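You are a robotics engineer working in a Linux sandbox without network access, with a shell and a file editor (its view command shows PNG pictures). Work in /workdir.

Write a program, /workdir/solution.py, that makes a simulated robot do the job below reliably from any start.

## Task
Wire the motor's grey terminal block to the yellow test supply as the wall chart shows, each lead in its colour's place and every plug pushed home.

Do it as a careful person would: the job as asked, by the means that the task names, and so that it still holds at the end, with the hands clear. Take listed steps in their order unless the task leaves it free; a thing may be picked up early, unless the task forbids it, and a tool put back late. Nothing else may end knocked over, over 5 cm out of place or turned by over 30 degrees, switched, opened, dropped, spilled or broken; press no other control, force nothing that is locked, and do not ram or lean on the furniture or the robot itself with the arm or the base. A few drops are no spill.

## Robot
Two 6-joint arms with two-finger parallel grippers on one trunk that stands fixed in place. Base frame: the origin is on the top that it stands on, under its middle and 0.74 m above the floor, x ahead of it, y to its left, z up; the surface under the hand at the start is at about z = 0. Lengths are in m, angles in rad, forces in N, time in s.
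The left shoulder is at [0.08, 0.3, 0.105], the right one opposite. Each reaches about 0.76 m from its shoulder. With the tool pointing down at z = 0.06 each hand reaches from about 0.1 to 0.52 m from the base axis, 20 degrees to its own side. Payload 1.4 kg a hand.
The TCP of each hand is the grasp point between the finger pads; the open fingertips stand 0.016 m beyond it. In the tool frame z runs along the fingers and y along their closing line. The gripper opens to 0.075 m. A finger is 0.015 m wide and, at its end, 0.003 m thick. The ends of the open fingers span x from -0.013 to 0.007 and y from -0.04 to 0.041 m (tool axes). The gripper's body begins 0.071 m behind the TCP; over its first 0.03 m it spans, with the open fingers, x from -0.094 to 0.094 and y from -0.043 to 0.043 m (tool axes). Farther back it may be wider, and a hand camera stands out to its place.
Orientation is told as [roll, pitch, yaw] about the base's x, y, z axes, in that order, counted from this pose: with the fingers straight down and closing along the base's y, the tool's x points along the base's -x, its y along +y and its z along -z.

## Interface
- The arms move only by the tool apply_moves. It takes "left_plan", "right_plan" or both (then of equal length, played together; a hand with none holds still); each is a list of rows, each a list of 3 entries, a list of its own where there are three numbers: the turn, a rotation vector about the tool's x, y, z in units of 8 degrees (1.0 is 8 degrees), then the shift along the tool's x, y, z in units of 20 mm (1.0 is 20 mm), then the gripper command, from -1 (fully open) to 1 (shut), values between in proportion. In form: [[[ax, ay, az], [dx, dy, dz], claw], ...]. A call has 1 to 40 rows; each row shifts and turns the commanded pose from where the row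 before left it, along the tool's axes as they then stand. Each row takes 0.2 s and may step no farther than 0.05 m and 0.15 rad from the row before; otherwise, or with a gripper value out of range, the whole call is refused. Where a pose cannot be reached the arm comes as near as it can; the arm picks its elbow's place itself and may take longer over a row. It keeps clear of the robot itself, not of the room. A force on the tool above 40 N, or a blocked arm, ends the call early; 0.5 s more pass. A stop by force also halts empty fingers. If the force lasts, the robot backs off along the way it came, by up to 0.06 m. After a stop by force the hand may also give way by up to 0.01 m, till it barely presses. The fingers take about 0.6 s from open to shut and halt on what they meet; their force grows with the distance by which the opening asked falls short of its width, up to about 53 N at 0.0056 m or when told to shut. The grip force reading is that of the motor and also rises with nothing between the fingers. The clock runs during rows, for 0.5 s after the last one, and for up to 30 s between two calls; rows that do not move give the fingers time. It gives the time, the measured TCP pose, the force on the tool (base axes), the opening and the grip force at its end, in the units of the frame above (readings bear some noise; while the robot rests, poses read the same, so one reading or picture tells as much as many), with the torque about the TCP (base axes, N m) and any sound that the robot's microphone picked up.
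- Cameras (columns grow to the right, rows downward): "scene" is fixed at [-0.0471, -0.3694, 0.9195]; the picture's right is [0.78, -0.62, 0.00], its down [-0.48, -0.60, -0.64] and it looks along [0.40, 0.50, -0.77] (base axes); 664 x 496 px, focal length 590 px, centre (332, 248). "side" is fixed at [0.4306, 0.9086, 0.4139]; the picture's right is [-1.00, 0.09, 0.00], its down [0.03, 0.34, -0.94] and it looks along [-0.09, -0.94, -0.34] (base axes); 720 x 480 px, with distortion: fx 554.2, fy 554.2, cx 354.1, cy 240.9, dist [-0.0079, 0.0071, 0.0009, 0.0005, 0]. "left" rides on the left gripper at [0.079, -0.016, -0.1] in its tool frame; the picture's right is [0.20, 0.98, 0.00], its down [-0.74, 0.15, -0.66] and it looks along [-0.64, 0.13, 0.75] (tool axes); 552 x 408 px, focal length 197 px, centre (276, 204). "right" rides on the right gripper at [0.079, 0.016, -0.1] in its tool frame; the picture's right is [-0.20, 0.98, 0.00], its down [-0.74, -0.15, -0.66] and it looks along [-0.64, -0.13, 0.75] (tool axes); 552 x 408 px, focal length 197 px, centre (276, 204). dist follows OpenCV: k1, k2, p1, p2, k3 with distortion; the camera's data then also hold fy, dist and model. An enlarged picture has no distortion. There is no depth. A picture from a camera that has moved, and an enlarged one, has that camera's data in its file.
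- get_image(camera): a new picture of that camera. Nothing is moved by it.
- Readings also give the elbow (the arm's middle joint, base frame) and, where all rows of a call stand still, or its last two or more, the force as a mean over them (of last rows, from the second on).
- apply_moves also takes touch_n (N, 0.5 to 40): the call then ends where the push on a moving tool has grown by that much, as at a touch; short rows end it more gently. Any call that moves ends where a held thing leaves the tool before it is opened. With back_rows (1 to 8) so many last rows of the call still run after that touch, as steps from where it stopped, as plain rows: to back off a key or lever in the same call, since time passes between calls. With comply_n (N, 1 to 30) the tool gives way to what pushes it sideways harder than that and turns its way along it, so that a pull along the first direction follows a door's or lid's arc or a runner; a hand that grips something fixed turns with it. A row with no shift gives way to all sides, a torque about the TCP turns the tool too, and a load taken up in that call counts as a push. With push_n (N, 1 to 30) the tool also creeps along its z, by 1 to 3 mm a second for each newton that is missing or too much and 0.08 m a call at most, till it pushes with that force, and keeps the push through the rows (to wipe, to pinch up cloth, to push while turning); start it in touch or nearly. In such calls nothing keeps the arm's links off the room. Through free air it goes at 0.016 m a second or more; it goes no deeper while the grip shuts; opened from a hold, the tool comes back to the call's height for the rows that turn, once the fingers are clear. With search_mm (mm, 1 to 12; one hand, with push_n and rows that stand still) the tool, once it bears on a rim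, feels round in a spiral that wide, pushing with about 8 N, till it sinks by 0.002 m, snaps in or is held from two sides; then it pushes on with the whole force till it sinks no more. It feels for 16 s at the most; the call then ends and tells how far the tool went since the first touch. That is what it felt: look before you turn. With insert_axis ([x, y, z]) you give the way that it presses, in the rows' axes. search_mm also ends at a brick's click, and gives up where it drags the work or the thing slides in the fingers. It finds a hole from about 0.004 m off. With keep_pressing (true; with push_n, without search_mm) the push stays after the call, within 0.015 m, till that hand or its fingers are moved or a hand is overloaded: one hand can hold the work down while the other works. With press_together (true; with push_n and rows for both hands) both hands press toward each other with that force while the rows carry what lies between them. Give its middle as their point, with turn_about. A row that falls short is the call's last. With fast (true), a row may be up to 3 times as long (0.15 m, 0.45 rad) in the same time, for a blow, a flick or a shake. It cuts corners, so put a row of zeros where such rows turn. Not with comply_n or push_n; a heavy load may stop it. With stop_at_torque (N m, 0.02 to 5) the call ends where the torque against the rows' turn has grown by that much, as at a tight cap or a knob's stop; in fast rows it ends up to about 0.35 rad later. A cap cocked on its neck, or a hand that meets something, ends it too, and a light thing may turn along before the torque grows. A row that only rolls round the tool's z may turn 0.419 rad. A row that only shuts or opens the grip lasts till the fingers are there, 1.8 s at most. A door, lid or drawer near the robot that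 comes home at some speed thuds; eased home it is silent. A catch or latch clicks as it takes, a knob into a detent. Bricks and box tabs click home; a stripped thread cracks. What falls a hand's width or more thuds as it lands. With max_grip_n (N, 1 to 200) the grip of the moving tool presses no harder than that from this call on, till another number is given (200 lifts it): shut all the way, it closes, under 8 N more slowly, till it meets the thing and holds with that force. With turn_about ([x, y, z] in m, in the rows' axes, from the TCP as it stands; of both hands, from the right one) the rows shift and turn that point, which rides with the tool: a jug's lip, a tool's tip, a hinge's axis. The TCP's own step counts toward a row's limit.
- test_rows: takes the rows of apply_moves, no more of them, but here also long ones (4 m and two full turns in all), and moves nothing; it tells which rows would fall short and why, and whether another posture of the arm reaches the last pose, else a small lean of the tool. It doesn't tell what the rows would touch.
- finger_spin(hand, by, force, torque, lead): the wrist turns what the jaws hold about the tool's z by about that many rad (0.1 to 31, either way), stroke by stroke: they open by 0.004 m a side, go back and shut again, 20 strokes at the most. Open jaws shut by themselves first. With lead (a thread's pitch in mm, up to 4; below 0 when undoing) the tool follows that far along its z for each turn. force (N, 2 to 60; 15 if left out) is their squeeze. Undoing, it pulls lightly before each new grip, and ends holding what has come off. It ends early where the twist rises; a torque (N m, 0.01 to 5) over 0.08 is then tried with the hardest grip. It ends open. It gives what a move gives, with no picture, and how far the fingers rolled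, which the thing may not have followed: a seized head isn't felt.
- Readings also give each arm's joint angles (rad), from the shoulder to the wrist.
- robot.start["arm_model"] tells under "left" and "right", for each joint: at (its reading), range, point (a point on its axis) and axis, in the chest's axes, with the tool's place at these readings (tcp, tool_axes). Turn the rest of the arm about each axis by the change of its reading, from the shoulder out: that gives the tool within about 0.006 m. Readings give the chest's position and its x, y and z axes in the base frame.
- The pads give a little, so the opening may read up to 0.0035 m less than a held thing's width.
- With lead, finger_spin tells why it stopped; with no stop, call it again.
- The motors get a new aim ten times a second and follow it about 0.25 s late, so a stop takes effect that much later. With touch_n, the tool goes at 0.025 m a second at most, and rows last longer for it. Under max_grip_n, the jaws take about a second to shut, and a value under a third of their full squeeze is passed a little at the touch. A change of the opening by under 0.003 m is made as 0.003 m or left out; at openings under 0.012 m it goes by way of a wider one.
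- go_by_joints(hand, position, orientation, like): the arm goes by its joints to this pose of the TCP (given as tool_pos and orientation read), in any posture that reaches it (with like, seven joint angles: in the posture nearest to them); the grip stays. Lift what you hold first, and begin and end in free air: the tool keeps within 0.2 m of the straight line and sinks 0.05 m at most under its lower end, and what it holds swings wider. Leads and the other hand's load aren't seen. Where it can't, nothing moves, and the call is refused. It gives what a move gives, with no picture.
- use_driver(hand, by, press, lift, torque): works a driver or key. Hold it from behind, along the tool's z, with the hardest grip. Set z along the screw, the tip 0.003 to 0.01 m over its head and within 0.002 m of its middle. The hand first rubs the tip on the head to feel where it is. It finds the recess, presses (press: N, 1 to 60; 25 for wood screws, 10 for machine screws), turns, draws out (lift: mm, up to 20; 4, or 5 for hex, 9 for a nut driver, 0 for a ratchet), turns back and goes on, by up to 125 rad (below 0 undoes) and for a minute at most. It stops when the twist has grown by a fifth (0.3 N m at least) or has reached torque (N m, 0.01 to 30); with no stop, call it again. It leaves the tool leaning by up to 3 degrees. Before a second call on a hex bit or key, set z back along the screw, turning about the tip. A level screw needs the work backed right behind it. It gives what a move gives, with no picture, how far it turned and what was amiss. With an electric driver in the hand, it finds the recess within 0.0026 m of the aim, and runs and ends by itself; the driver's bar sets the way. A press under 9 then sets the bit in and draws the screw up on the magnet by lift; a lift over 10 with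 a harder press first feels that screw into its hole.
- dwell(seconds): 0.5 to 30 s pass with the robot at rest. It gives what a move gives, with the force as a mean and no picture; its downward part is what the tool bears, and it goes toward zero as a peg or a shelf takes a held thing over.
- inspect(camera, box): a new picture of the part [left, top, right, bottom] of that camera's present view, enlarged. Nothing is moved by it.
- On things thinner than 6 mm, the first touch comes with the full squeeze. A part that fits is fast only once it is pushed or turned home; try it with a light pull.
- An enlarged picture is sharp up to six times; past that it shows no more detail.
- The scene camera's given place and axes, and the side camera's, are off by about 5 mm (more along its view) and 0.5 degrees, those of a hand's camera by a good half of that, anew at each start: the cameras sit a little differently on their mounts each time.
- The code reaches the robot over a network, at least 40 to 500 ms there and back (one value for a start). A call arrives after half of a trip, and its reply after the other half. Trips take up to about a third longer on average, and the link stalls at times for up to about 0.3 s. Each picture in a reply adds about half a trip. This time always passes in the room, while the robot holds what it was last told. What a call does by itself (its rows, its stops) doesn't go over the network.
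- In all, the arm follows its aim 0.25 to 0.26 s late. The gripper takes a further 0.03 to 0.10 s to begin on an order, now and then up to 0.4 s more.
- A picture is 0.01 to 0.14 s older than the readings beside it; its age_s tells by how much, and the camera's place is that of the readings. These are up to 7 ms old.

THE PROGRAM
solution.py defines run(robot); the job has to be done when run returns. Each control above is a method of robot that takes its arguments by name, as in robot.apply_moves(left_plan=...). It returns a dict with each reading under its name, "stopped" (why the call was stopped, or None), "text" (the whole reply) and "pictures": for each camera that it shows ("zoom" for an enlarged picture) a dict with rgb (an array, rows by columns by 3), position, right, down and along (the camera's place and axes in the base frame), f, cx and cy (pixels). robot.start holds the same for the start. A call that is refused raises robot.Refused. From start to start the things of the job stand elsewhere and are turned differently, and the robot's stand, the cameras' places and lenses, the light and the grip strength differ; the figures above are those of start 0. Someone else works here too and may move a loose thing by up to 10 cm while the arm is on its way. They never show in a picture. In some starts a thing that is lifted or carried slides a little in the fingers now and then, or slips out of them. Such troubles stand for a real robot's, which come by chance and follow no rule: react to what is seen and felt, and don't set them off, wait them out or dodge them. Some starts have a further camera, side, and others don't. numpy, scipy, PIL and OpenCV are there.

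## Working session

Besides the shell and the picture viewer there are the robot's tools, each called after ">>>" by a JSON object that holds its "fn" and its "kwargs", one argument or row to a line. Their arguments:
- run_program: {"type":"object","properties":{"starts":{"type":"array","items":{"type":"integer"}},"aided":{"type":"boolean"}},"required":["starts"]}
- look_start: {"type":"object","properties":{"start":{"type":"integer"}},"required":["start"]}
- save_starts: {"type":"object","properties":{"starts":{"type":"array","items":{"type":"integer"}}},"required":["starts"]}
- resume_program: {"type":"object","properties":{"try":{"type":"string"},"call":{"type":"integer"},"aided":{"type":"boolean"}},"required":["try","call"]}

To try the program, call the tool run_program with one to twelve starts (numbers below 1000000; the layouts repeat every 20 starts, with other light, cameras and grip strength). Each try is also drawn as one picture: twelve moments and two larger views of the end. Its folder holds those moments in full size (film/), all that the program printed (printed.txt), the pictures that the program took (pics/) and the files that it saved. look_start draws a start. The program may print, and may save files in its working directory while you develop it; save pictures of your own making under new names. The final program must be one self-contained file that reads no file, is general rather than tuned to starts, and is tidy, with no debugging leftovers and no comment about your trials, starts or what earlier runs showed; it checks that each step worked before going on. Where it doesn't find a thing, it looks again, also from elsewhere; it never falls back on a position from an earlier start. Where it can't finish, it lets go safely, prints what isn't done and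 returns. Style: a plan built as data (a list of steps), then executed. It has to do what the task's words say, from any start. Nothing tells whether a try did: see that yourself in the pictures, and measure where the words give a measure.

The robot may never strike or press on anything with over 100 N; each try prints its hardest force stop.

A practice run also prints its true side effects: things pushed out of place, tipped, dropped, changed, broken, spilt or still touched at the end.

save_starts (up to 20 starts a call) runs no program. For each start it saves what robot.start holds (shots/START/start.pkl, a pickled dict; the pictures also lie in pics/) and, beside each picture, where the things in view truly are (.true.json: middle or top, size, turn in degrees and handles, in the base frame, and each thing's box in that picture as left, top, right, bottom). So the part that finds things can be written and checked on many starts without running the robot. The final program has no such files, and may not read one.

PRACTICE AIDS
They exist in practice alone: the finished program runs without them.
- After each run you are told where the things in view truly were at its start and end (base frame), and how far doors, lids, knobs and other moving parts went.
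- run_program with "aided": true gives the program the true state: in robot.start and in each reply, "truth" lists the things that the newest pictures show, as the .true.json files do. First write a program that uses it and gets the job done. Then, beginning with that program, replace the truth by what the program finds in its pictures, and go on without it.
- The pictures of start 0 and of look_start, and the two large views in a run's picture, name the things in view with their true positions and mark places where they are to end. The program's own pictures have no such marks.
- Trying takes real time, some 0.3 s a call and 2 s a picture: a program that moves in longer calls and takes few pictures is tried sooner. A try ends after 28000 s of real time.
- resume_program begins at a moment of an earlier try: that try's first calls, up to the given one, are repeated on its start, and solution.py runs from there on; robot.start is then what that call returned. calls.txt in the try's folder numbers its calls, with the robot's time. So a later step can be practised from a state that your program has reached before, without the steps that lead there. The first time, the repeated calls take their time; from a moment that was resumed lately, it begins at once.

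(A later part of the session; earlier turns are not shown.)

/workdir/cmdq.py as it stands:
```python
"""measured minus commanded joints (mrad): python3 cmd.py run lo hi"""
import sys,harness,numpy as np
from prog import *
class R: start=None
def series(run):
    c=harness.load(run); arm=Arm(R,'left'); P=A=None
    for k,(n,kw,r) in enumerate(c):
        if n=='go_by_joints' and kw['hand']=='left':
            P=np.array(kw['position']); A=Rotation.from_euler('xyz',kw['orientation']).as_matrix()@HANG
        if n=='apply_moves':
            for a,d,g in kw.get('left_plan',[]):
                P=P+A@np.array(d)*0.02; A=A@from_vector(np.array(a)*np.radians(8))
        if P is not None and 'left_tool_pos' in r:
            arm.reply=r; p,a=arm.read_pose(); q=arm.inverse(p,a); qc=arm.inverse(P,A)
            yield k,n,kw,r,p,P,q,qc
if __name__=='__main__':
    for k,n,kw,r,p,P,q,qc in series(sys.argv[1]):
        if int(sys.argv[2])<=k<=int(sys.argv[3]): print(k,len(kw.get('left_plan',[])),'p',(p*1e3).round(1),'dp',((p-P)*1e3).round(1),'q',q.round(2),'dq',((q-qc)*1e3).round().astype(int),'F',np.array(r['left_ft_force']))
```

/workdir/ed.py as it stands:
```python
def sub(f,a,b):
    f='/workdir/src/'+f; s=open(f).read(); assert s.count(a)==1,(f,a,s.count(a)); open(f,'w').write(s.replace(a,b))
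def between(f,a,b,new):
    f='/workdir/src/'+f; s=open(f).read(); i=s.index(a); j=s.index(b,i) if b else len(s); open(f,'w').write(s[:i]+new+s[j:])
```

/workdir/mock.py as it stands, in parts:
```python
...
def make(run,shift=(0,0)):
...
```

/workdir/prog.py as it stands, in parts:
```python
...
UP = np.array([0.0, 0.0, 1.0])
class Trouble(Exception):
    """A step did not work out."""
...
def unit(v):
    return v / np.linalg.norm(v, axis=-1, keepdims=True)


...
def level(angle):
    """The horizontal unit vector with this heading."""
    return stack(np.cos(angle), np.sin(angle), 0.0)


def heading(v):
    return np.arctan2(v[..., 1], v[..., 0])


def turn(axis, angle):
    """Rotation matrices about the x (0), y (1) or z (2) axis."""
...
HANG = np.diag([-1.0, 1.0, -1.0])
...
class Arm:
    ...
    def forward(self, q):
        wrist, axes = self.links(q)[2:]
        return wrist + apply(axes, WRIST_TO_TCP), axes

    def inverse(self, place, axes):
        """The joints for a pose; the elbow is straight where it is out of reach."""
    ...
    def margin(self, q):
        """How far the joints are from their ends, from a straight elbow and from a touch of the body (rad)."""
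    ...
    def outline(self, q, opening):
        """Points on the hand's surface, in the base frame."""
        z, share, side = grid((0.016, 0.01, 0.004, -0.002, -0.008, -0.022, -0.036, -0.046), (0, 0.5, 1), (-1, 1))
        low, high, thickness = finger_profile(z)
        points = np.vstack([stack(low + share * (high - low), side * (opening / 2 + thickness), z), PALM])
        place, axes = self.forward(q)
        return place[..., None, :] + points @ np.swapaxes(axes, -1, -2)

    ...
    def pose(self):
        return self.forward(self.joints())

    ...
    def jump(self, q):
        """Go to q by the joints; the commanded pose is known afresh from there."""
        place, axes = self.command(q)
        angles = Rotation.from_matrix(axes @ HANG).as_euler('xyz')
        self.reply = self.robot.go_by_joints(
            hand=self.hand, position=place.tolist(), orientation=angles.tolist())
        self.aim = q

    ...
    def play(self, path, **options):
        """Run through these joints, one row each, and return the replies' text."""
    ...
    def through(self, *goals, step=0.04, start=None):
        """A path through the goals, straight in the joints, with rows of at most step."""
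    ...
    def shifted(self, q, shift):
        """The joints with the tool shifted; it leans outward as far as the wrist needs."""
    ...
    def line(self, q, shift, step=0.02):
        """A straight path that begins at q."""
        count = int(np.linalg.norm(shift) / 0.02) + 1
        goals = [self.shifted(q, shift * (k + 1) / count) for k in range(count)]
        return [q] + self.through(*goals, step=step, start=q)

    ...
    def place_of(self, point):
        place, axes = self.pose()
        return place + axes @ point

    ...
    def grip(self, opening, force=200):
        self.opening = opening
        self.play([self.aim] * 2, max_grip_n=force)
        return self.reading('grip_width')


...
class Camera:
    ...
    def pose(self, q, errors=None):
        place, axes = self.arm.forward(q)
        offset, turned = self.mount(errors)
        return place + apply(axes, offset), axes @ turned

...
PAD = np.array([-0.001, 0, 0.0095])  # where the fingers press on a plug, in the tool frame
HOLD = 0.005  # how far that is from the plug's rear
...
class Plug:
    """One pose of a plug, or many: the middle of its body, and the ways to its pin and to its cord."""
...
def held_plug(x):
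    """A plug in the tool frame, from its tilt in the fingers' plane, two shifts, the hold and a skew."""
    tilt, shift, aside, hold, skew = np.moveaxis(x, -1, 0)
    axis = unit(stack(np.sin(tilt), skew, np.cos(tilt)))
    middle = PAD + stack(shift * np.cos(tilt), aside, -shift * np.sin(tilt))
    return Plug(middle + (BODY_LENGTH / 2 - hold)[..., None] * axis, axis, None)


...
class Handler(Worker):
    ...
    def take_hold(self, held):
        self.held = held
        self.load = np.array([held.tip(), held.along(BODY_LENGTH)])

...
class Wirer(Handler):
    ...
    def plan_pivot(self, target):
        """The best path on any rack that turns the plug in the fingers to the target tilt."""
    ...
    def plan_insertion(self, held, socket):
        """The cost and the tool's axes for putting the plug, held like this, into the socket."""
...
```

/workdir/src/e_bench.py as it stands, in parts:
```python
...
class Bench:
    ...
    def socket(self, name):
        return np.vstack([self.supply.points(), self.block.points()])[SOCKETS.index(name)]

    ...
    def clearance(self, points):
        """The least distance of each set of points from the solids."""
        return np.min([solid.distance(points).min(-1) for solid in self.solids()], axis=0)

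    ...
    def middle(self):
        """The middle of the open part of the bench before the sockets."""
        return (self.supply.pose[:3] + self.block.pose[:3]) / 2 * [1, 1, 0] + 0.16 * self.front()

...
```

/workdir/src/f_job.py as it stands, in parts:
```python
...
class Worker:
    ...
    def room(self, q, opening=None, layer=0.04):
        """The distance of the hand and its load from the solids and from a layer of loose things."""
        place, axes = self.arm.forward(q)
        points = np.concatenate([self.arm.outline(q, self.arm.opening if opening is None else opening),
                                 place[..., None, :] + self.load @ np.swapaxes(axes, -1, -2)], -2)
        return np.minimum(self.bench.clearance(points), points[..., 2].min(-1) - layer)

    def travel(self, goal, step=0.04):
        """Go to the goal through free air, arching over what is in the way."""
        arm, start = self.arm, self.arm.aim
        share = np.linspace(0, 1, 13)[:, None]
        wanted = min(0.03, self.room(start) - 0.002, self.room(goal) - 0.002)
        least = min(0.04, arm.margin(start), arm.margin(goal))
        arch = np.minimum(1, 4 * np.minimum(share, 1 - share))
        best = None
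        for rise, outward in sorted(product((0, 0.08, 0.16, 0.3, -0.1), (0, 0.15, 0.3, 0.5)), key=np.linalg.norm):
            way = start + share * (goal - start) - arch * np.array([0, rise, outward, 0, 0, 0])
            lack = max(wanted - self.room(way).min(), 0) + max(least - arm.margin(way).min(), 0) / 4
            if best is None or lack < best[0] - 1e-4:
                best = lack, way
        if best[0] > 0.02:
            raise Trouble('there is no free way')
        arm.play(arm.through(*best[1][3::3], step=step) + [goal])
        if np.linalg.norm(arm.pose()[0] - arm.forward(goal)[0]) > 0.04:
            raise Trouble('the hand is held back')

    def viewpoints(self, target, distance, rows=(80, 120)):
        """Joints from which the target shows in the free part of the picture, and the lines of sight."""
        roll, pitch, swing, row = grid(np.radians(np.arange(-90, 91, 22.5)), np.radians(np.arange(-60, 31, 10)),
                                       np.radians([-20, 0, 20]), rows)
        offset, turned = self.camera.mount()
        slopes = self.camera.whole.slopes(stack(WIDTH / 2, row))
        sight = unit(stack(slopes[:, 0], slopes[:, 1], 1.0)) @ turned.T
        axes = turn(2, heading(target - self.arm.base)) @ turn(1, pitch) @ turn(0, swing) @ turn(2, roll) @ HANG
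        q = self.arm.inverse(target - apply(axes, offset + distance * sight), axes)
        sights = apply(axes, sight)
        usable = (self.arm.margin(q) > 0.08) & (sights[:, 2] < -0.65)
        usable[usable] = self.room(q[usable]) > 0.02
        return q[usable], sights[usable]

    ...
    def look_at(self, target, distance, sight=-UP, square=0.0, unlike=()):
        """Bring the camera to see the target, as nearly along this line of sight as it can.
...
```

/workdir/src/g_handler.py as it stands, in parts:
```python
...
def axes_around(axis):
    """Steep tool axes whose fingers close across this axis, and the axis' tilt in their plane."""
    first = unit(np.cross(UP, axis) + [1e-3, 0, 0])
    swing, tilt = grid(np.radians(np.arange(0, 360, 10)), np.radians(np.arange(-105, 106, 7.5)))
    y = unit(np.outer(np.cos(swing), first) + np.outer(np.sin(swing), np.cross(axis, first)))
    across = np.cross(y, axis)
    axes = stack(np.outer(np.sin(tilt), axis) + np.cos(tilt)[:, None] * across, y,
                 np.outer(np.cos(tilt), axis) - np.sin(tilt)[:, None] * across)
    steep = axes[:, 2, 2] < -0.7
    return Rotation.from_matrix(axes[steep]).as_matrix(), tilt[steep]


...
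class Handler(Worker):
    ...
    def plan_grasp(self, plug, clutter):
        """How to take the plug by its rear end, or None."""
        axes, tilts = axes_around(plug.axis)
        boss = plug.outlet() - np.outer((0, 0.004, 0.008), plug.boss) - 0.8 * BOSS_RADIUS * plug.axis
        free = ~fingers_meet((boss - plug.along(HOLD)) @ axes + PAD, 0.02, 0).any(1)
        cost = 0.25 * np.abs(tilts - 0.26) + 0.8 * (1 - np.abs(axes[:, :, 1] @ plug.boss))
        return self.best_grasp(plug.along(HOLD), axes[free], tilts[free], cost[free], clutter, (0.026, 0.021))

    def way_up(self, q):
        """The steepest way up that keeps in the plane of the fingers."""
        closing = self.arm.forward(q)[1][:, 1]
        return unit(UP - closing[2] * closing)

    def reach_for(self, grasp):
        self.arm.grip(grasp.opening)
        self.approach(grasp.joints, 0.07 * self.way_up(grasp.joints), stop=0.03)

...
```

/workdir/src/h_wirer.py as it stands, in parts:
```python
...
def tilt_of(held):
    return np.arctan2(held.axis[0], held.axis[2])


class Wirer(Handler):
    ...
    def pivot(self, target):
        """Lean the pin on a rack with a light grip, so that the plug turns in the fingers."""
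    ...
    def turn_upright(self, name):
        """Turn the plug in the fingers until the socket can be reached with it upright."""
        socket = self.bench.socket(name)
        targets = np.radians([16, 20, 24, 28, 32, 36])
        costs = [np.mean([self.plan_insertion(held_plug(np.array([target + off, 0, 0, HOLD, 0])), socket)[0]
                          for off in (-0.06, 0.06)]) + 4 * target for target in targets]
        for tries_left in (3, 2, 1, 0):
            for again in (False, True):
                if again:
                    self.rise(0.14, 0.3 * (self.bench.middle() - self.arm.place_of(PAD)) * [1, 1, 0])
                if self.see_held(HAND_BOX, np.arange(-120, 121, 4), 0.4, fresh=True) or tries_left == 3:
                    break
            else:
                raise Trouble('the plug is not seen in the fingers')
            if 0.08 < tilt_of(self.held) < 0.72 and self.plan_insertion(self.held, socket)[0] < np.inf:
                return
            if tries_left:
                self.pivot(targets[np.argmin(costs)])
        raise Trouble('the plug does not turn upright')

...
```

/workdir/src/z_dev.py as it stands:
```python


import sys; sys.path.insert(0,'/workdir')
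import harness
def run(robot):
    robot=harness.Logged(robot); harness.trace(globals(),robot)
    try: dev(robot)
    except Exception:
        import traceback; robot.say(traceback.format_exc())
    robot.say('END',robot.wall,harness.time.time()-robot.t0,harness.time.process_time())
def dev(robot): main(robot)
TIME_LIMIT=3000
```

```bash
cd /workdir && cat > t22.py <<'E'
from mock import *
np.set_printoptions(precision=2,suppress=True,linewidth=170)
for run in ['020_start20','020_start21','020_start25','020_start22']:
    w=make(run); arm=w.arm; w.colour='blue'
    for target in (16,36):
        out=[]
        for t in (-110,-100,-90,-75,-50,0,60,90,100,110):
            w.take_hold(held_plug(np.array([np.radians(t),0,0,HOLD,0])))
            try:
                path,c,inw=w.plan_pivot(np.radians(target)); pl,ax=arm.forward(path[1]); sl=np.degrees(np.arcsin(ax@w.held.axis@inw))
                o=arm.outline(path,0.013); room=min(w.bench.clearance(o).min(),o[...,2].min()-0.008)
                out.append('%d:s%.0f y%.2f m%.2f r%.0f'%(t,sl,c[1],arm.margin(path).min(),room*1e3))
            except Trouble: out.append('%d:--'%t)
        print(run[-2:],target,' | '.join(out))
    for name in ('L','F1','B1','B2','FR'):
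        print('   ',name,np.array([w.__setattr__('cord_side',1) or w.plan_insertion(held_plug(np.array([np.radians(t),0,0,HOLD,0])),w.bench.socket(name))[0] for t in range(4,50,4)]),np.array([w.__setattr__('cord_side',-1) or w.plan_insertion(held_plug(np.array([np.radians(t),0,0,HOLD,0])),w.bench.socket(name))[0] for t in range(4,50,4)]))
E
python3 t22.py
```

```text
20 16 -110:-- | -100:s72 y0.31 m0.16 r6 | -90:s54 y0.31 m0.16 r8 | -75:s45 y0.31 m0.15 r16 | -50:s45 y0.31 m0.18 r22 | 0:s28 y-0.11 m0.82 r21 | 60:s45 y0.28 m0.45 r21 | 90:s45 y0.28 m0.19 r21 | 100:s54 y0.28 m0.19 r17 | 110:s62 y0.28 m0.16 r11
20 36 -110:-- | -100:-- | -90:-- | -75:-- | -50:s54 y-0.12 m0.29 r19 | 0:s45 y-0.11 m0.97 r19 | 60:s45 y0.28 m0.49 r21 | 90:s45 y0.28 m0.19 r21 | 100:s54 y0.28 m0.19 r17 | 110:s62 y0.28 m0.16 r11
    L [0.   0.   0.   0.   0.   0.02 0.02 0.02 0.04 0.04 0.04 0.06] [0.   0.   0.   0.   0.   0.   0.   0.   0.   0.   0.01 0.01]
    F1 [0.04 0.1  0.19 0.21 0.24 0.24 0.28 0.3  0.3  0.3  0.3  0.37] [0.   0.   0.   0.   0.   0.   0.   0.   0.   0.   0.   0.23]
    B1 [2.68 4.21 2.62 1.38 0.84 0.67 0.6  0.59 0.58 0.51 0.51 0.51] [3.02 2.33 0.94 0.03 0.   0.   0.   0.   0.   0.   0.   0.  ]
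    B2 [ inf  inf  inf 3.41 2.15 1.35 1.1  0.92 0.84 0.75 0.75 0.75] [ inf  inf  inf 1.84 0.65 0.01 0.   0.   0.   0.   0.   0.  ]
    FR [ inf  inf  inf  inf  inf 3.08 1.88 1.35 1.19 1.1  1.01 0.92] [ inf  inf  inf  inf  inf 1.49 0.29 0.   0.   0.   0.   0.  ]
21 16 -110:-- | -100:s62 y0.32 m0.36 r4 | -90:s54 y0.32 m0.36 r9 | -75:s45 y0.32 m0.36 r17 | -50:s45 y0.32 m0.36 r23 | 0:s28 y0.32 m0.27 r23 | 60:s45 y0.32 m0.45 r20 | 90:s45 y0.35 m0.40 r22 | 100:s54 y0.35 m0.38 r17 | 110:s62 y0.35 m0.37 r11
21 36 -110:-- | -100:-- | -90:-- | -75:-- | -50:s45 y-0.07 m0.17 r20 | 0:s45 y-0.07 m0.99 r20 | 60:s45 y0.32 m0.46 r22 | 90:s45 y0.35 m0.40 r22 | 100:s54 y0.35 m0.38 r17 | 110:s62 y0.35 m0.36 r11
    L [0.01 0.   0.   0.   0.   0.   0.   0.   0.01 0.01 0.01 0.01] [0.03 0.02 0.02 0.02 0.02 0.02 0.02 0.03 0.03 0.03 0.03 0.03]
    F1 [0.57 0.32 0.23 0.23 0.23 0.21 0.23 0.23 0.23 0.23 0.23 0.23] [0.6  0.03 0.   0.   0.   0.   0.   0.   0.   0.   0.   0.18]
    B1 [ inf  inf  inf 2.16 1.18 0.82 0.66 0.58 0.5  0.5  0.5  0.42] [ inf  inf  inf 1.07 0.13 0.   0.   0.   0.   0.   0.   0.  ]
    B2 [ inf  inf  inf  inf 2.82 1.67 1.09 0.91 0.82 0.74 0.66 0.66] [ inf  inf  inf  inf 1.54 0.38 0.03 0.   0.   0.   0.   0.  ]
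    FR [ inf  inf  inf  inf  inf 3.55 2.26 1.38 1.16 1.   0.91 0.82] [ inf  inf  inf  inf  inf 2.16 0.87 0.09 0.02 0.   0.   0.  ]
25 16 -110:-- | -100:s72 y0.43 m0.28 r5 | -90:s54 y0.43 m0.20 r8 | -75:s45 y0.43 m0.22 r15 | -50:s45 y0.43 m0.45 r21 | 0:s28 y0.43 m0.60 r22 | 60:s45 y0.46 m0.35 r20 | 90:s45 y0.46 m0.36 r20 | 100:s54 y0.46 m0.49 r17 | 110:s62 y0.46 m0.48 r11
25 36 -110:-- | -100:s72 y0.43 m0.28 r5 | -90:s54 y0.43 m0.20 r8 | -75:s45 y0.43 m0.22 r15 | -50:s45 y0.43 m0.45 r19 | 0:s45 y0.43 m0.44 r19 | 60:s45 y0.46 m0.58 r20 | 90:s45 y0.46 m0.59 r20 | 100:s54 y0.46 m0.68 r17 | 110:s62 y0.46 m0.68 r11
    L [0.11 0.   0.   0.   0.   0.   0.   0.   0.   0.   0.   0.  ] [0.33 0.14 0.13 0.13 0.13 0.13 0.13 0.13 0.13 0.13 0.18 0.18]
    F1 [0.   0.   0.   0.01 0.02 0.04 0.04 0.04 0.06 0.06 0.06 0.1 ] [0.   0.   0.   0.   0.   0.   0.   0.   0.   0.   0.   0.22]
    B1 [0.   0.06 0.24 0.12 0.14 0.14 0.14 0.18 0.18 0.18 0.18 0.18] [0. 0. 0. 0. 0. 0. 0. 0. 0. 0. 0. 0.]
    B2 [0.42 0.8  0.89 0.34 0.24 0.24 0.24 0.24 0.24 0.24 0.24 0.3 ] [0.38 0.   0.   0.   0.   0.   0.   0.   0.   0.   0.   0.  ]
    FR [1.62 3.17 1.92 0.85 0.51 0.43 0.36 0.36 0.36 0.36 0.36 0.36] [2.13 1.47 0.56 0.   0.   0.   0.   0.   0.   0.   0.   0.  ]
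22 16 -110:-- | -100:s72 y0.23 m0.38 r6 | -90:s54 y0.23 m0.29 r9 | -75:s45 y0.23 m0.33 r17 | -50:s45 y0.23 m0.48 r23 | 0:s28 y0.23 m0.46 r23 | 60:s45 y0.23 m0.26 r20 | 90:s45 y0.20 m0.41 r21 | 100:s54 y0.20 m0.50 r17 | 110:s62 y0.20 m0.49 r11
22 36 -110:-- | -100:s72 y0.23 m0.26 r6 | -90:s54 y0.23 m0.26 r9 | -75:s45 y0.23 m0.26 r17 | -50:s45 y0.23 m0.25 r21 | 0:s35 y0.23 m0.25 r21 | 60:s45 y0.23 m0.28 r21 | 90:s45 y0.20 m0.56 r21 | 100:s54 y0.20 m0.60 r17 | 110:s62 y0.20 m0.60 r11
    L [ inf  inf  inf  inf 1.68 0.51 0.04 0.   0.   0.   0.   0.  ] [ inf  inf  inf  inf 3.   1.84 1.16 0.99 0.81 0.73 0.73 0.65]
    F1 [0. 0. 0. 0. 0. 0. 0. 0. 0. 0. 0. 0.] [0.   0.   0.02 0.03 0.06 0.06 0.09 0.09 0.09 0.13 0.13 0.17]
    B1 [0.   0.   0.   0.   0.   0.   0.   0.   0.   0.   0.01 0.01] [0.   0.   0.   0.   0.   0.   0.01 0.01 0.01 0.03 0.03 0.03]
    B2 [0.   0.   0.   0.   0.   0.   0.01 0.01 0.01 0.02 0.02 0.02] [0.   0.   0.   0.   0.   0.   0.   0.   0.   0.   0.01 0.01]
    FR [0.   0.   0.   0.   0.01 0.02 0.02 0.04 0.04 0.04 0.04 0.07] [0. 0. 0. 0. 0. 0. 0. 0. 0. 0. 0. 0.]
```

```bash
cd /workdir && python3 - <<'E'
from ed import *
sub('h_wirer.py',"                self.pivot(targets[np.argmin(costs)])","                self.pivot(targets[np.argmin(costs) if tilt_of(self.held) > -0.6 else 0])")
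sub('g_handler.py',"np.radians(np.arange(-105, 106, 7.5))","np.radians(np.arange(-90, 106, 7.5))")
sub('g_handler.py',"cost = 0.25 * np.abs(tilts - 0.26) + 0.8","cost = 0.25 * np.abs(tilts - 0.26) + 1.5 * np.maximum(-1.3 - tilts, 0) + 0.8")
E
bash mk.sh; python3 cmdq.py runs/020_start21 2110 2127 | cut -c1-170; python3 cmdq.py runs/020_start21 110 114 | cut -c1-170
cat > t23.py <<'E'
from mock import *
np.set_printoptions(precision=3,suppress=True,linewidth=170)
w=make('020_start21'); arm=w.arm
p=np.array([.049,.167,.0065]); plug=Plug(p,unit(np.array([1,.04,0])),np.array([0,-1.,0]))
arm.grip(0); sights=[]
for angle in heading(p-arm.base)+np.arange(3)*2*np.pi/3:
    s=w.look_at(p,0.2,unit(0.4*level(angle)-UP),unlike=sights); print(s,arm.aim)
    if s is not None: sights.append(s)
g=w.plan_grasp(plug,np.zeros((0,3))); print(g)
near=arm.shifted(g.joints,0.03*w.way_up(g.joints)); path=arm.line(near,0.04*w.way_up(g.joints)); print(path[-1],w.room(path[-1]),arm.margin(path[-1]))
way=np.linspace(arm.aim,path[-1],13); print(w.room(way),arm.margin(way))
w.reach_for(g)
E
python3 t23.py
```

```text
2110 5 p [284.2 284.   53.5] dp [-1.   2.3  7.5] q [ 0.43  0.11  2.2   1.09 -0.46  1.07] dq [  5 -15 -21  38  10  -8] F [1.2 0.7 1.8]
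2111 2 p [284.  283.8  53.2] dp [-1.2  2.1  7.2] q [ 0.43  0.11  2.2   1.09 -0.46  1.07] dq [  5 -12 -21  40   9  -8] F [ 0.4 -1.5  0.8]
2112 3 p [285.5 295.4  52.1] dp [-0.4 -1.   4.1] q [ 0.48  0.13  2.18  1.1  -0.46  1.04] dq [  1 -17   2   9  -5  10] F [-0.7 -1.5 -0.9]
2113 3 p [284.9 294.1  56.7] dp [-3.  -4.4  6.7] q [ 0.39  0.02  2.19  1.08 -0.33  1.15] dq [  8   8 -17  46 -33 -14] F [2.1 0.8 0.1]
2114 3 p [284.6 294.8  58.4] dp [-3.6 -7.7  6.1] q [ 0.26 -0.08  2.2   1.07 -0.12  1.31] dq [ 10   9 -18  45 -55 -11] F [ 0.1 -1.5  0.3]
2115 3 p [284.  296.3  58.7] dp [ -2.9 -11.5   4.3] q [ 0.09 -0.14  2.2   1.08  0.11  1.47] dq [  7   2 -13  30 -75 -18] F [ 2.3 -3.7  0.5]
2116 3 p [283.6 306.7  56.7] dp [-0.9 -7.3  2.8] q [-0.05 -0.13  2.2   1.11  0.36  1.62] dq [  4 -11  -7  10 -49 -11] F [-1.7 -0.8 -0.7]
2117 3 p [283.2 307.3  55.3] dp [-0.8 -6.4  0.4] q [-0.17 -0.07  2.18  1.17  0.52  1.78] dq [  7  -8  -5   3 -48  -6] F [-2.5  0.  -1.3]
2118 3 p [283.  307.8  57.7] dp [-1.6 -6.7 -0.2] q [-0.27 -0.01  2.16  1.24  0.65  1.92] dq [  4 -14  -3  -1 -50 -10] F [-2.4  0.4 -1.6]
2119 3 p [283.1 309.1  57.7] dp [-1.2 -5.6 -1.3] q [-0.27 -0.01  2.16  1.24  0.65  1.92] dq [  3   2  -8   5 -41  -5] F [-0.9 -1.7 -1.4]
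2120 3 p [283.1 308.8  57.7] dp [-1.3 -5.5 -2.1] q [-0.27 -0.01  2.16  1.24  0.65  1.92] dq [  2   3  -6   1 -39  -5] F [ 0.5 -1.  -0.6]
2121 1 p [282.4 308.6  57.9] dp [-0.7 -0.2  0.2] q [-0.27 -0.01  2.16  1.25  0.65  1.91] dq [ 3  0 -2  4 -6 -3] F [-2.  -0.3 -1.6]
2122 2 p [281.5 308.6  58.4] dp [-1.6 -0.2  0.7] q [-0.27 -0.01  2.16  1.25  0.65  1.92] dq [ 1 -1 -3  9 -5 -1] F [-0.3  0.6 -1. ]
2123 2 p [279.8 294.8  66.1] dp [-1.3  3.2  3.3] q [-0.32  0.01  2.11  1.33  0.62  1.98] dq [ 13 -14  -1   7   0 -12] F [-1.5  2.2 -0.8]
2124 4 p [280.5 296.1 111.3] dp [-0.8  1.1 -0.5] q [-0.31 -0.02  1.96  1.51  0.63  1.97] dq [ 4  7 -3  6  0 -7] F [-0.4  0.4 -1.9]
2126 2 p [279.8 296.5 129.1] dp [-2.3  0.6  0.7] q [-0.31 -0.12  1.96  1.51  0.62  1.97] dq [  0  10 -10  21  -1   0] F [-0.2 -0.9 -1.4]
2127 9 p [300.7 221.8 117.8] dp [-2.4  2.7  6.5] q [-0.15 -0.11  1.95  1.31  0.01  1.81] dq [  3  -5 -23  36   9   1] F [-0.4 -0.8  0.4]
111 25 p [ 199.3 -148.7  102.5] dp [-0.3  0.4  5.5] q [-1.23  0.46  1.39  0.97 -0.37 -1.65] dq [ -3 -10  -6   6   7  11] F [-1.1  2.6 -1.8]
113 2 p [ 199.3 -148.6  102.3] dp [-0.3  0.5  5.3] q [-1.23  0.46  1.39  0.98 -0.37 -1.66] dq [-3 -9 -6  8  7  4] F [-1.6  3.2 -0.4]
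114 1 p [ 199.  -148.4  103.6] dp [-0.3  0.2  1.3] q [-1.23  0.46  1.38  0.98 -0.37 -1.66] dq [-1  0 -6  8  0  0] F [-1.   2.7 -1.5]
[ 0.008 -0.324 -0.946] [-1.601 -0.418  2.196  1.189 -0.009 -0.051]
[ 0.322  0.205 -0.924] [-1.318 -0.281  2.198  1.39   0.057  1.24 ]
[-0.413  0.059 -0.909] [-1.512 -0.002  1.969  1.397 -0.321 -0.932]
Grasp(cost=np.float64(0.5377812075865771), joints=array([-2.322, -0.068,  2.486,  1.01 ,  0.273, -0.741]), opening=0.026, tilt=np.float64(1.1780972450961724))
[-2.322 -0.204  2.292  1.34   0.273 -0.741] 0.03000000000000006 0.18098414809815822
[0.042 0.039 0.037 0.035 0.033 0.032 0.031 0.03  0.029 0.029 0.029 0.029 0.03 ] [ 0.138  0.039 -0.032 -0.064 -0.058 -0.018  0.045  0.122  0.176  0.181  0.186  0.19   0.181]
```

```bash
cd /workdir && python3 - <<'E'
from ed import *
between('f_job.py',"    def travel(","    def viewpoints(",'''    def travel(self, goal, step=0.04):
        """Go to the goal through free air: arching over what is in the way, swinging round early or late."""
        arm, start, best = self.arm, self.arm.aim, None
        wanted = min(0.03, self.room(start) - 0.002, self.room(goal) - 0.002)
        least = min(0.04, arm.margin(start), arm.margin(goal))
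        share, arch = np.linspace(0, 1, 5)[:, None], np.array([0, 1, 1, 1, 0])[:, None]
        detours = product((0, 0.08, 0.16, 0.3, -0.1), (0, 0.15, 0.3, 0.5), (0, 0.5, -0.5))
        for rise, outward, early in sorted(detours, key=np.linalg.norm):
            shares = np.clip(share + early * (1 - np.abs(2 * share - 1)) * [1, -1, -1, -1, -1, -1], 0, 1)
            knots = start + shares * (goal - start) - arch * [0, rise, outward, 0, 0, 0]
            way = np.linspace(knots[:-1], knots[1:], 4, endpoint=False)
            lack = max(wanted - self.room(way).min(), 0) + max(least - arm.margin(way).min(), 0) / 4
            if best is None or lack < best[0] - 1e-4:
                best = lack, knots
            if lack < 1e-4:
                break
        if best[0] > 0.02:
            raise Trouble('there is no free way')
        arm.play(arm.through(*best[1][1:], step=step) + [goal])
        if np.linalg.norm(arm.pose()[0] - arm.forward(goal)[0]) > 0.04:
            raise Trouble('the hand is held back')

''')
sub('h_wirer.py',"""                if again:
                    self.rise(0.14, 0.3 * (self.bench.middle() - self.arm.place_of(PAD)) * [1, 1, 0])
""","""                if again:
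                    yaw = self.arm.aim[0] + 0.2 * np.sign(heading(socket - self.arm.base) - self.arm.aim[0])
                    self.travel(self.arm.inverse(self.arm.base + 0.25 * level(yaw) + 0.15 * UP,
                                                 turn(2, yaw) @ turn(1, -0.3) @ HANG))
""")
E
bash mk.sh; cat >> t23.py <<'E'
arm.jump(np.array([-1.23,0.46,1.39,0.97,-0.37,-1.65])); w.reach_for(g); print('ok',arm.aim)
E
python3 t23.py | tail -1; python3 t21.py 1 24; sed -i 's/TIME_LIMIT=3000/TIME_LIMIT=2000/' src/z_dev.py; bash mk.sh
```

```text
ok [-2.322 -0.127  2.42   1.147  0.273 -0.741]
Counter({'ok': 19, 'no grasp': 5})
```

>>> {"fn": "run_program", "kwargs": {
  "starts": [30,31,32,33,34,35]
}}

```text
start 30: the program ran to its end; ended at 2106 s after 1595 calls; force stops 0; side effects: none; picture: runs/021_start30/film.png
truly, at the start (base frame, m): black lead middle [0.215, 0.196, 0.009]; black plug middle [0.191, 0.383, 0.006], turned -80.0 degrees; black plug middle [0.203, 0.003, 0.006], turned 84.0 degrees; green lead middle [0.213, 0.058, 0.01]; green plug middle [0.206, 0.263, 0.005], turned -155.0 degrees; brown lead middle [0.256, 0.024, 0.015]; brown plug middle [0.177, 0.089, 0.007], turned 80.0 degrees; brown plug middle [0.206, -0.106, 0.03], turned -42.0 degrees; blue lead middle [0.178, 0.191, 0.011]; blue plug middle [0.269, 0.385, 0.007], turned -111.0 degrees; blue plug middle [0.113, 0.029, 0.007], turned -139.0 degrees; inlet filter middle [0.415, -0.25, 0.014], turned -90.0 degrees; valve diaphragm middle [0.35, -0.275, 0.007], turned 90.0 degrees; valve plunger middle [0.337, -0.21, 0.019], turned 90.0 degrees; valve diaphragm middle [0.29, -0.275, 0.007], turned 90.0 degrees; valve plunger middle [0.295, -0.21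, 0.019], turned 90.0 degrees
truly, at the end (base frame, m): black lead middle [0.352, 0.02, 0.036]; black plug middle [0.41, 0.072, 0.047], turned -175.0 degrees; black plug middle [0.412, 0.027, 0.047], turned -135.0 degrees; green lead middle [0.303, 0.129, 0.033]; green plug middle [0.411, 0.235, 0.062], turned 154.0 degrees; green plug middle [0.343, 0.108, 0.006], turned -58.0 degrees; brown lead middle [0.326, 0.199, 0.03]; brown plug middle [0.41, 0.113, 0.047], turned -165.0 degrees; brown plug middle [0.41, 0.317, 0.062], turned 176.0 degrees; blue lead middle [0.161, 0.101, 0.022]; blue plug middle [0.209, 0.126, 0.006], turned 174.0 degrees; blue plug middle [0.242, 0.095, 0.006], turned -124.0 degrees; valve diaphragm middle [0.23, -0.275, 0.007], turned 90.0 degrees; valve diaphragm middle [0.29, -0.275, 0.007], turned 90.0 degrees; valve diaphragm middle [0.35, -0.275, 0.007], turned 90.0 degrees; valve plunger middle [0.295, -0.21, 0.019], turned 90.0 degrees
green to FR: the cord is not between the fingers
green to FR: the cord is not between the fingers
blue to N: the plug does not snap home
blue to N: the cord is not between the fingers
blue to N: the cord is not between the fingers
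black to B1: the cord is not between the fingers
Not done: the green lead is not plugged into FR.
Not done: the blue lead is not plugged into N.
Not done: the blue lead is not plugged into B2.

start 31: the program ran to its end; ended at 2005 s after 1302 calls; force stops 0; side effects: none; picture: runs/021_start31/film.png
truly, at the start (base frame, m): black lead middle [0.222, 0.479, 0.009]; black plug middle [0.2, 0.681, 0.007], turned -14.0 degrees; black plug middle [0.198, 0.291, 0.006], turned -23.0 degrees; green lead middle [0.104, 0.458, 0.003]; green plug middle [0.075, 0.514, 0.006], turned -153.0 degrees; green plug middle [0.022, 0.424, 0.007], turned 128.0 degrees; brown lead middle [0.124, 0.426, 0.023]; brown plug middle [0.116, 0.419, 0.012], turned 171.0 degrees; brown plug middle [0.146, 0.458, 0.009], turned -164.0 degrees; blue lead middle [0.286, 0.492, 0.009]; blue plug middle [0.302, 0.686, 0.007], turned -109.0 degrees; blue plug middle [0.307, 0.306, 0.007], turned 166.0 degrees; valve plunger middle [0.337, 0.09, 0.019], turned 90.0 degrees; valve plunger middle [0.295, 0.09, 0.019], turned 90.0 degrees; valve leaflet middle [0.594, -0.135, 0.133], turned -90.0 degrees; inlet filter middle [0.415, 0.05, 0.014], turned -90.0 degrees
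truly, at the end (base frame, m): black lead middle [0.223, 0.478, 0.008]; black plug middle [0.2, 0.68, 0.007], turned -14.0 degrees; black plug middle [0.198, 0.291, 0.006], turned -23.0 degrees; green lead middle [0.378, 0.39, 0.044]; green plug middle [0.41, 0.534, 0.062], turned 166.0 degrees; green plug middle [0.41, 0.246, 0.047], turned -179.0 degrees; brown lead middle [0.423, 0.512, 0.053]; brown plug middle [0.414, 0.612, 0.062], turned -101.0 degrees; brown plug middle [0.412, 0.417, 0.047], turned 135.0 degrees; blue lead middle [0.351, 0.446, 0.03]; blue plug middle [0.415, 0.571, 0.062], turned -96.0 degrees; blue plug middle [0.348, 0.335, 0.006], turned 46.0 degrees; valve plunger middle [0.295, 0.09, 0.019], turned 90.0 degrees; valve plunger middle [0.337, 0.09, 0.019], turned 90.0 degrees; valve plunger middle [0.253, 0.09, 0.019], turned 90.0 degrees; inlet filter middle [0.415, 0.05, 0.014], turned -90.0 degrees
brown to F1: the plug does not snap home
blue to N: the plug does not snap home
blue to B2: the cord is not between the fingers
blue to B2: the cord is not between the fingers
Not done: the blue lead is not plugged into B2.
Not done: the black lead is not plugged into B1.
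Not done: the black lead is not plugged into F2.

start 32: the program ran to its end; ended at 2021 s after 1363 calls; force stops 0; side effects: none; picture: runs/021_start32/film.png
truly, at the start (base frame, m): black lead middle [0.328, 0.158, 0.005]; black plug middle [0.421, 0.165, 0.007], turned 73.0 degrees; black plug middle [0.379, 0.16, 0.006], turned -120.0 degrees; green lead middle [0.237, 0.21, 0.016]; green plug middle [0.253, 0.395, 0.011], turned 108.0 degrees; green plug middle [0.299, 0.035, 0.011], turned 95.0 degrees; brown lead middle [0.271, 0.055, 0.011]; brown plug middle [0.223, 0.249, 0.012], turned -52.0 degrees; brown plug middle [0.296, -0.149, 0.005], turned 131.0 degrees; blue lead middle [0.197, 0.148, 0.003]; blue plug middle [0.131, 0.232, 0.007], turned 85.0 degrees; blue plug middle [0.108, -0.009, 0.007], turned 26.0 degrees; inlet filter middle [0.415, -0.25, 0.014], turned -90.0 degrees; valve diaphragm middle [0.35, -0.275, 0.007], turned 90.0 degrees; valve plunger middle [0.337, -0.21, 0.019], turned 90.0 degrees; valve diaphragm middle [0.29, -0.275, 0.007], turned 90.0 degrees
truly, at the end (base frame, m): black lead middle [0.34, 0.064, 0.022]; black plug middle [0.4, 0.159, 0.006], turned 106.0 degrees; black plug middle [0.413, 0.026, 0.047], turned -114.0 degrees; green lead middle [0.374, 0.116, 0.041]; green plug middle [0.413, 0.229, 0.062], turned -118.0 degrees; green plug middle [0.41, -0.055, 0.047], turned -165.0 degrees; brown lead middle [0.366, 0.205, 0.048]; brown plug middle [0.414, 0.119, 0.047], turned 106.0 degrees; brown plug middle [0.41, 0.316, 0.062], turned -162.0 degrees; blue lead middle [0.394, 0.173, 0.058]; blue plug middle [0.41, 0.276, 0.062], turned 165.0 degrees; blue plug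 middle [0.416, -0.007, 0.047], turned 83.0 degrees; valve diaphragm middle [0.23, -0.275, 0.007], turned 90.0 degrees; valve diaphragm middle [0.29, -0.275, 0.007], turned 90.0 degrees; valve diaphragm middle [0.35, -0.275, 0.007], turned 90.0 degrees; valve plunger middle [0.253, -0.21, 0.019], turned 90.0 degrees
green to FR: the plug does not snap home
black to F2: the cord is not between the fingers
Not done: the black lead is not plugged into F2.

start 33: the program ran to its end; ended at 2082 s after 1515 calls; force stops 0; side effects: none; picture: runs/021_start33/film.png
truly, at the start (base frame, m): black lead middle [0.207, 0.276, 0.01]; black plug middle [0.199, 0.481, 0.007], turned -12.0 degrees; black plug middle [0.19, 0.096, 0.007], turned -84.0 degrees; green lead middle [0.229, 0.146, 0.011]; green plug middle [0.138, 0.304, 0.006], turned 177.0 degrees; green plug middle [0.333, -0.028, 0.008], turned 66.0 degrees; brown lead middle [0.151, 0.242, 0.011]; brown plug middle [0.127, 0.409, 0.007], turned -126.0 degrees; brown plug middle [0.057, 0.133, 0.007], turned 36.0 degrees; blue lead middle [0.328, 0.324, 0.003]; blue plug middle [0.318, 0.49, 0.007], turned 64.0 degrees; blue plug middle [0.314, 0.106, 0.006], turned 112.0 degrees; valve diaphragm middle [0.35, -0.175, 0.007], turned 90.0 degrees; inlet filter middle [0.415, -0.15, 0.014], turned -90.0 degrees; valve leaflet middle [0.594, -0.335, 0.133], turned -90.0 degrees; valve diaphragm middle [0.29, -0.175, 0.007], turned 90.0 degrees
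truly, at the end (base frame, m): black lead middle [0.32, 0.16, 0.042]; black plug middle [0.412, 0.176, 0.047], turned 135.0 degrees; black plug middle [0.411, 0.132, 0.047], turned 158.0 degrees; green lead middle [0.319, 0.269, 0.027]; green plug middle [0.253, 0.258, 0.006], turned 167.0 degrees; green plug middle [0.41, 0.333, 0.062], turned 178.0 degrees; brown lead middle [0.32, 0.303, 0.027]; brown plug middle [0.254, 0.211, 0.007], turned -50.0 degrees; brown plug middle [0.41, 0.416, 0.062], turned -166.0 degrees; blue lead middle [0.344, 0.252, 0.005]; blue plug middle [0.357, 0.461, 0.007], turned -68.0 degrees; blue plug middle [0.256, 0.103, 0.008], turned -8.0 degrees; valve plunger middle [0.337, -0.11, 0.019], turned 90.0 degrees; valve plunger middle [0.295, -0.11, 0.019], turned 90.0 degrees; valve diaphragm middle [0.23, -0.175, 0.007], turned 90.0 degrees; inlet filter middle [0.415, -0.15, 0.014], turned -90.0 degrees
brown to F1: the pin does not find the socket
green to E: the plug does not snap home
blue to N: the hand is held back
blue to N: the hand is held back
blue to N: the hand is held back
blue to B2: the hand is held back
blue to B2: the hand is held back
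blue to B2: the hand is held back
Not done: the brown lead is not plugged into F1.
Not done: the green lead is not plugged into FR.
Not done: the blue lead is not plugged into N.
Not done: the blue lead is not plugged into B2.

start 34: the program ran to its end; ended at 2222 s after 1520 calls; force stops 0; side effects: none; picture: runs/021_start34/film.png
truly, at the start (base frame, m): black lead middle [0.14, 0.161, 0.004]; black plug middle [0.157, 0.34, 0.005], turned 155.0 degrees; black plug middle [0.117, -0.02, 0.008], turned -16.0 degrees; green lead middle [0.234, 0.214, 0.011]; green plug middle [0.242, 0.386, 0.007], turned 36.0 degrees; green plug middle [0.232, 0.007, 0.006], turned 158.0 degrees; brown lead middle [0.225, 0.119, 0.006]; brown plug middle [0.172, 0.256, 0.007], turned -44.0 degrees; brown plug middle [0.152, 0.126, 0.009], turned -103.0 degrees; blue lead middle [0.352, 0.017, 0.01]; blue plug middle [0.388, 0.18, 0.014], turned 55.0 degrees; blue plug middle [0.371, -0.169, 0.007], turned -179.0 degrees; inlet filter middle [0.415, -0.25, 0.014], turned -90.0 degrees; valve diaphragm middle [0.35, -0.275, 0.007], turned 90.0 degrees; valve plunger middle [0.337, -0.21, 0.019], turned 90.0 degrees; valve diaphragm middle [0.29, -0.275, 0.007], turned 90.0 degrees
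truly, at the end (base frame, m): black lead middle [0.244, 0.117, 0.015]; black plug middle [0.158, 0.284, 0.006], turned -154.0 degrees; black plug middle [0.411, 0.029, 0.05], turned -166.0 degrees; green lead middle [0.281, 0.277, 0.046]; green plug middle [0.283, 0.217, 0.008], turned 34.0 degrees; green plug middle [0.41, 0.234, 0.062], turned 166.0 degrees; brown lead middle [0.323, 0.233, 0.038]; brown plug middle [0.412, 0.118, 0.047], turned 131.0 degrees; brown plug middle [0.41, 0.317, 0.062], turned -174.0 degrees; blue lead middle [0.384, 0.141, 0.059]; blue plug middle [0.413, -0.008, 0.047], turned 118.0 degrees; blue plug middle [0.41, 0.275, 0.062], turned 174.0 degrees; valve plunger middle [0.337, -0.21, 0.019], turned 90.0 degrees; valve plunger middle [0.295, -0.21, 0.019], turned 90.0 degrees; valve plunger middle [0.253, -0.21, 0.019], turned 90.0 degrees; inlet filter middle [0.415, -0.25, 0.014], turned -90.0 degrees
green to FR: the plug is not between the fingers
green to FR: the plug is not between the fingers
black to B1: the pin does not find the socket
black to B1: the pin does not find the socket
Not done: the green lead is not plugged into FR.
Not done: the black lead is not plugged into F2.

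start 35: the program ran to its end; ended at 2007 s after 1416 calls; force stops 0; side effects: none; picture: runs/021_start35/film.png
truly, at the start (base frame, m): black lead middle [0.179, 0.276, 0.002]; black plug middle [0.189, 0.489, 0.006], turned -134.0 degrees; black plug middle [0.187, 0.092, 0.009], turned -77.0 degrees; green lead middle [0.175, 0.133, 0.008]; green plug middle [0.126, 0.137, 0.007], turned 85.0 degrees; green plug middle [0.135, 0.012, 0.008], turned 156.0 degrees; brown lead middle [0.244, 0.273, 0.006]; brown plug middle [0.118, 0.447, 0.007], turned -31.0 degrees; brown plug middle [0.305, 0.102, 0.007], turned -33.0 degrees; blue lead middle [0.243, 0.158, 0.004]; blue plug middle [0.172, 0.269, 0.006], turned -55.0 degrees; blue plug middle [0.14, 0.086, 0.007], turned -58.0 degrees; valve diaphragm middle [0.35, -0.175, 0.007], turned 90.0 degrees; inlet filter middle [0.415, -0.15, 0.014], turned -90.0 degrees; valve leaflet middle [0.594, -0.335, 0.133], turned -90.0 degrees; valve diaphragm middle [0.29, -0.175, 0.007], turned 90.0 degrees
truly, at the end (base frame, m): black lead middle [0.189, 0.304, 0.002]; black plug middle [0.194, 0.511, 0.006], turned -145.0 degrees; black plug middle [0.237, 0.129, 0.01], turned -62.0 degrees; green lead middle [0.385, 0.202, 0.072]; green plug middle [0.41, 0.375, 0.062], turned -177.0 degrees; green plug middle [0.417, 0.05, 0.047], turned 66.0 degrees; brown lead middle [0.26, 0.241, 0.017]; brown plug middle [0.154, 0.36, 0.007], turned -66.0 degrees; brown plug middle [0.412, 0.217, 0.047], turned 135.0 degrees; blue lead middle [0.332, 0.315, 0.048]; blue plug middle [0.231, 0.318, 0.011], turned -98.0 degrees; blue plug middle [0.41, 0.417, 0.062], turned -178.0 degrees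; valve diaphragm middle [0.23, -0.175, 0.007], turned 90.0 degrees; valve diaphragm middle [0.29, -0.175, 0.007], turned 90.0 degrees; hub leaflet middle [0.372, 0.176, -0.177], turned -87.0 degrees; valve plunger middle [0.253, -0.11, 0.019], turned 90.0 degrees
brown to L: the plug does not snap home
brown to L: the plug does not snap home
brown to L: the plug does not snap home
blue to N: the pin does not find the socket
Not done: the brown lead is not plugged into L.
Not done: the blue lead is not plugged into B2.
Not done: the black lead is not plugged into B1.
Not done: the black lead is not plugged into F2.
```

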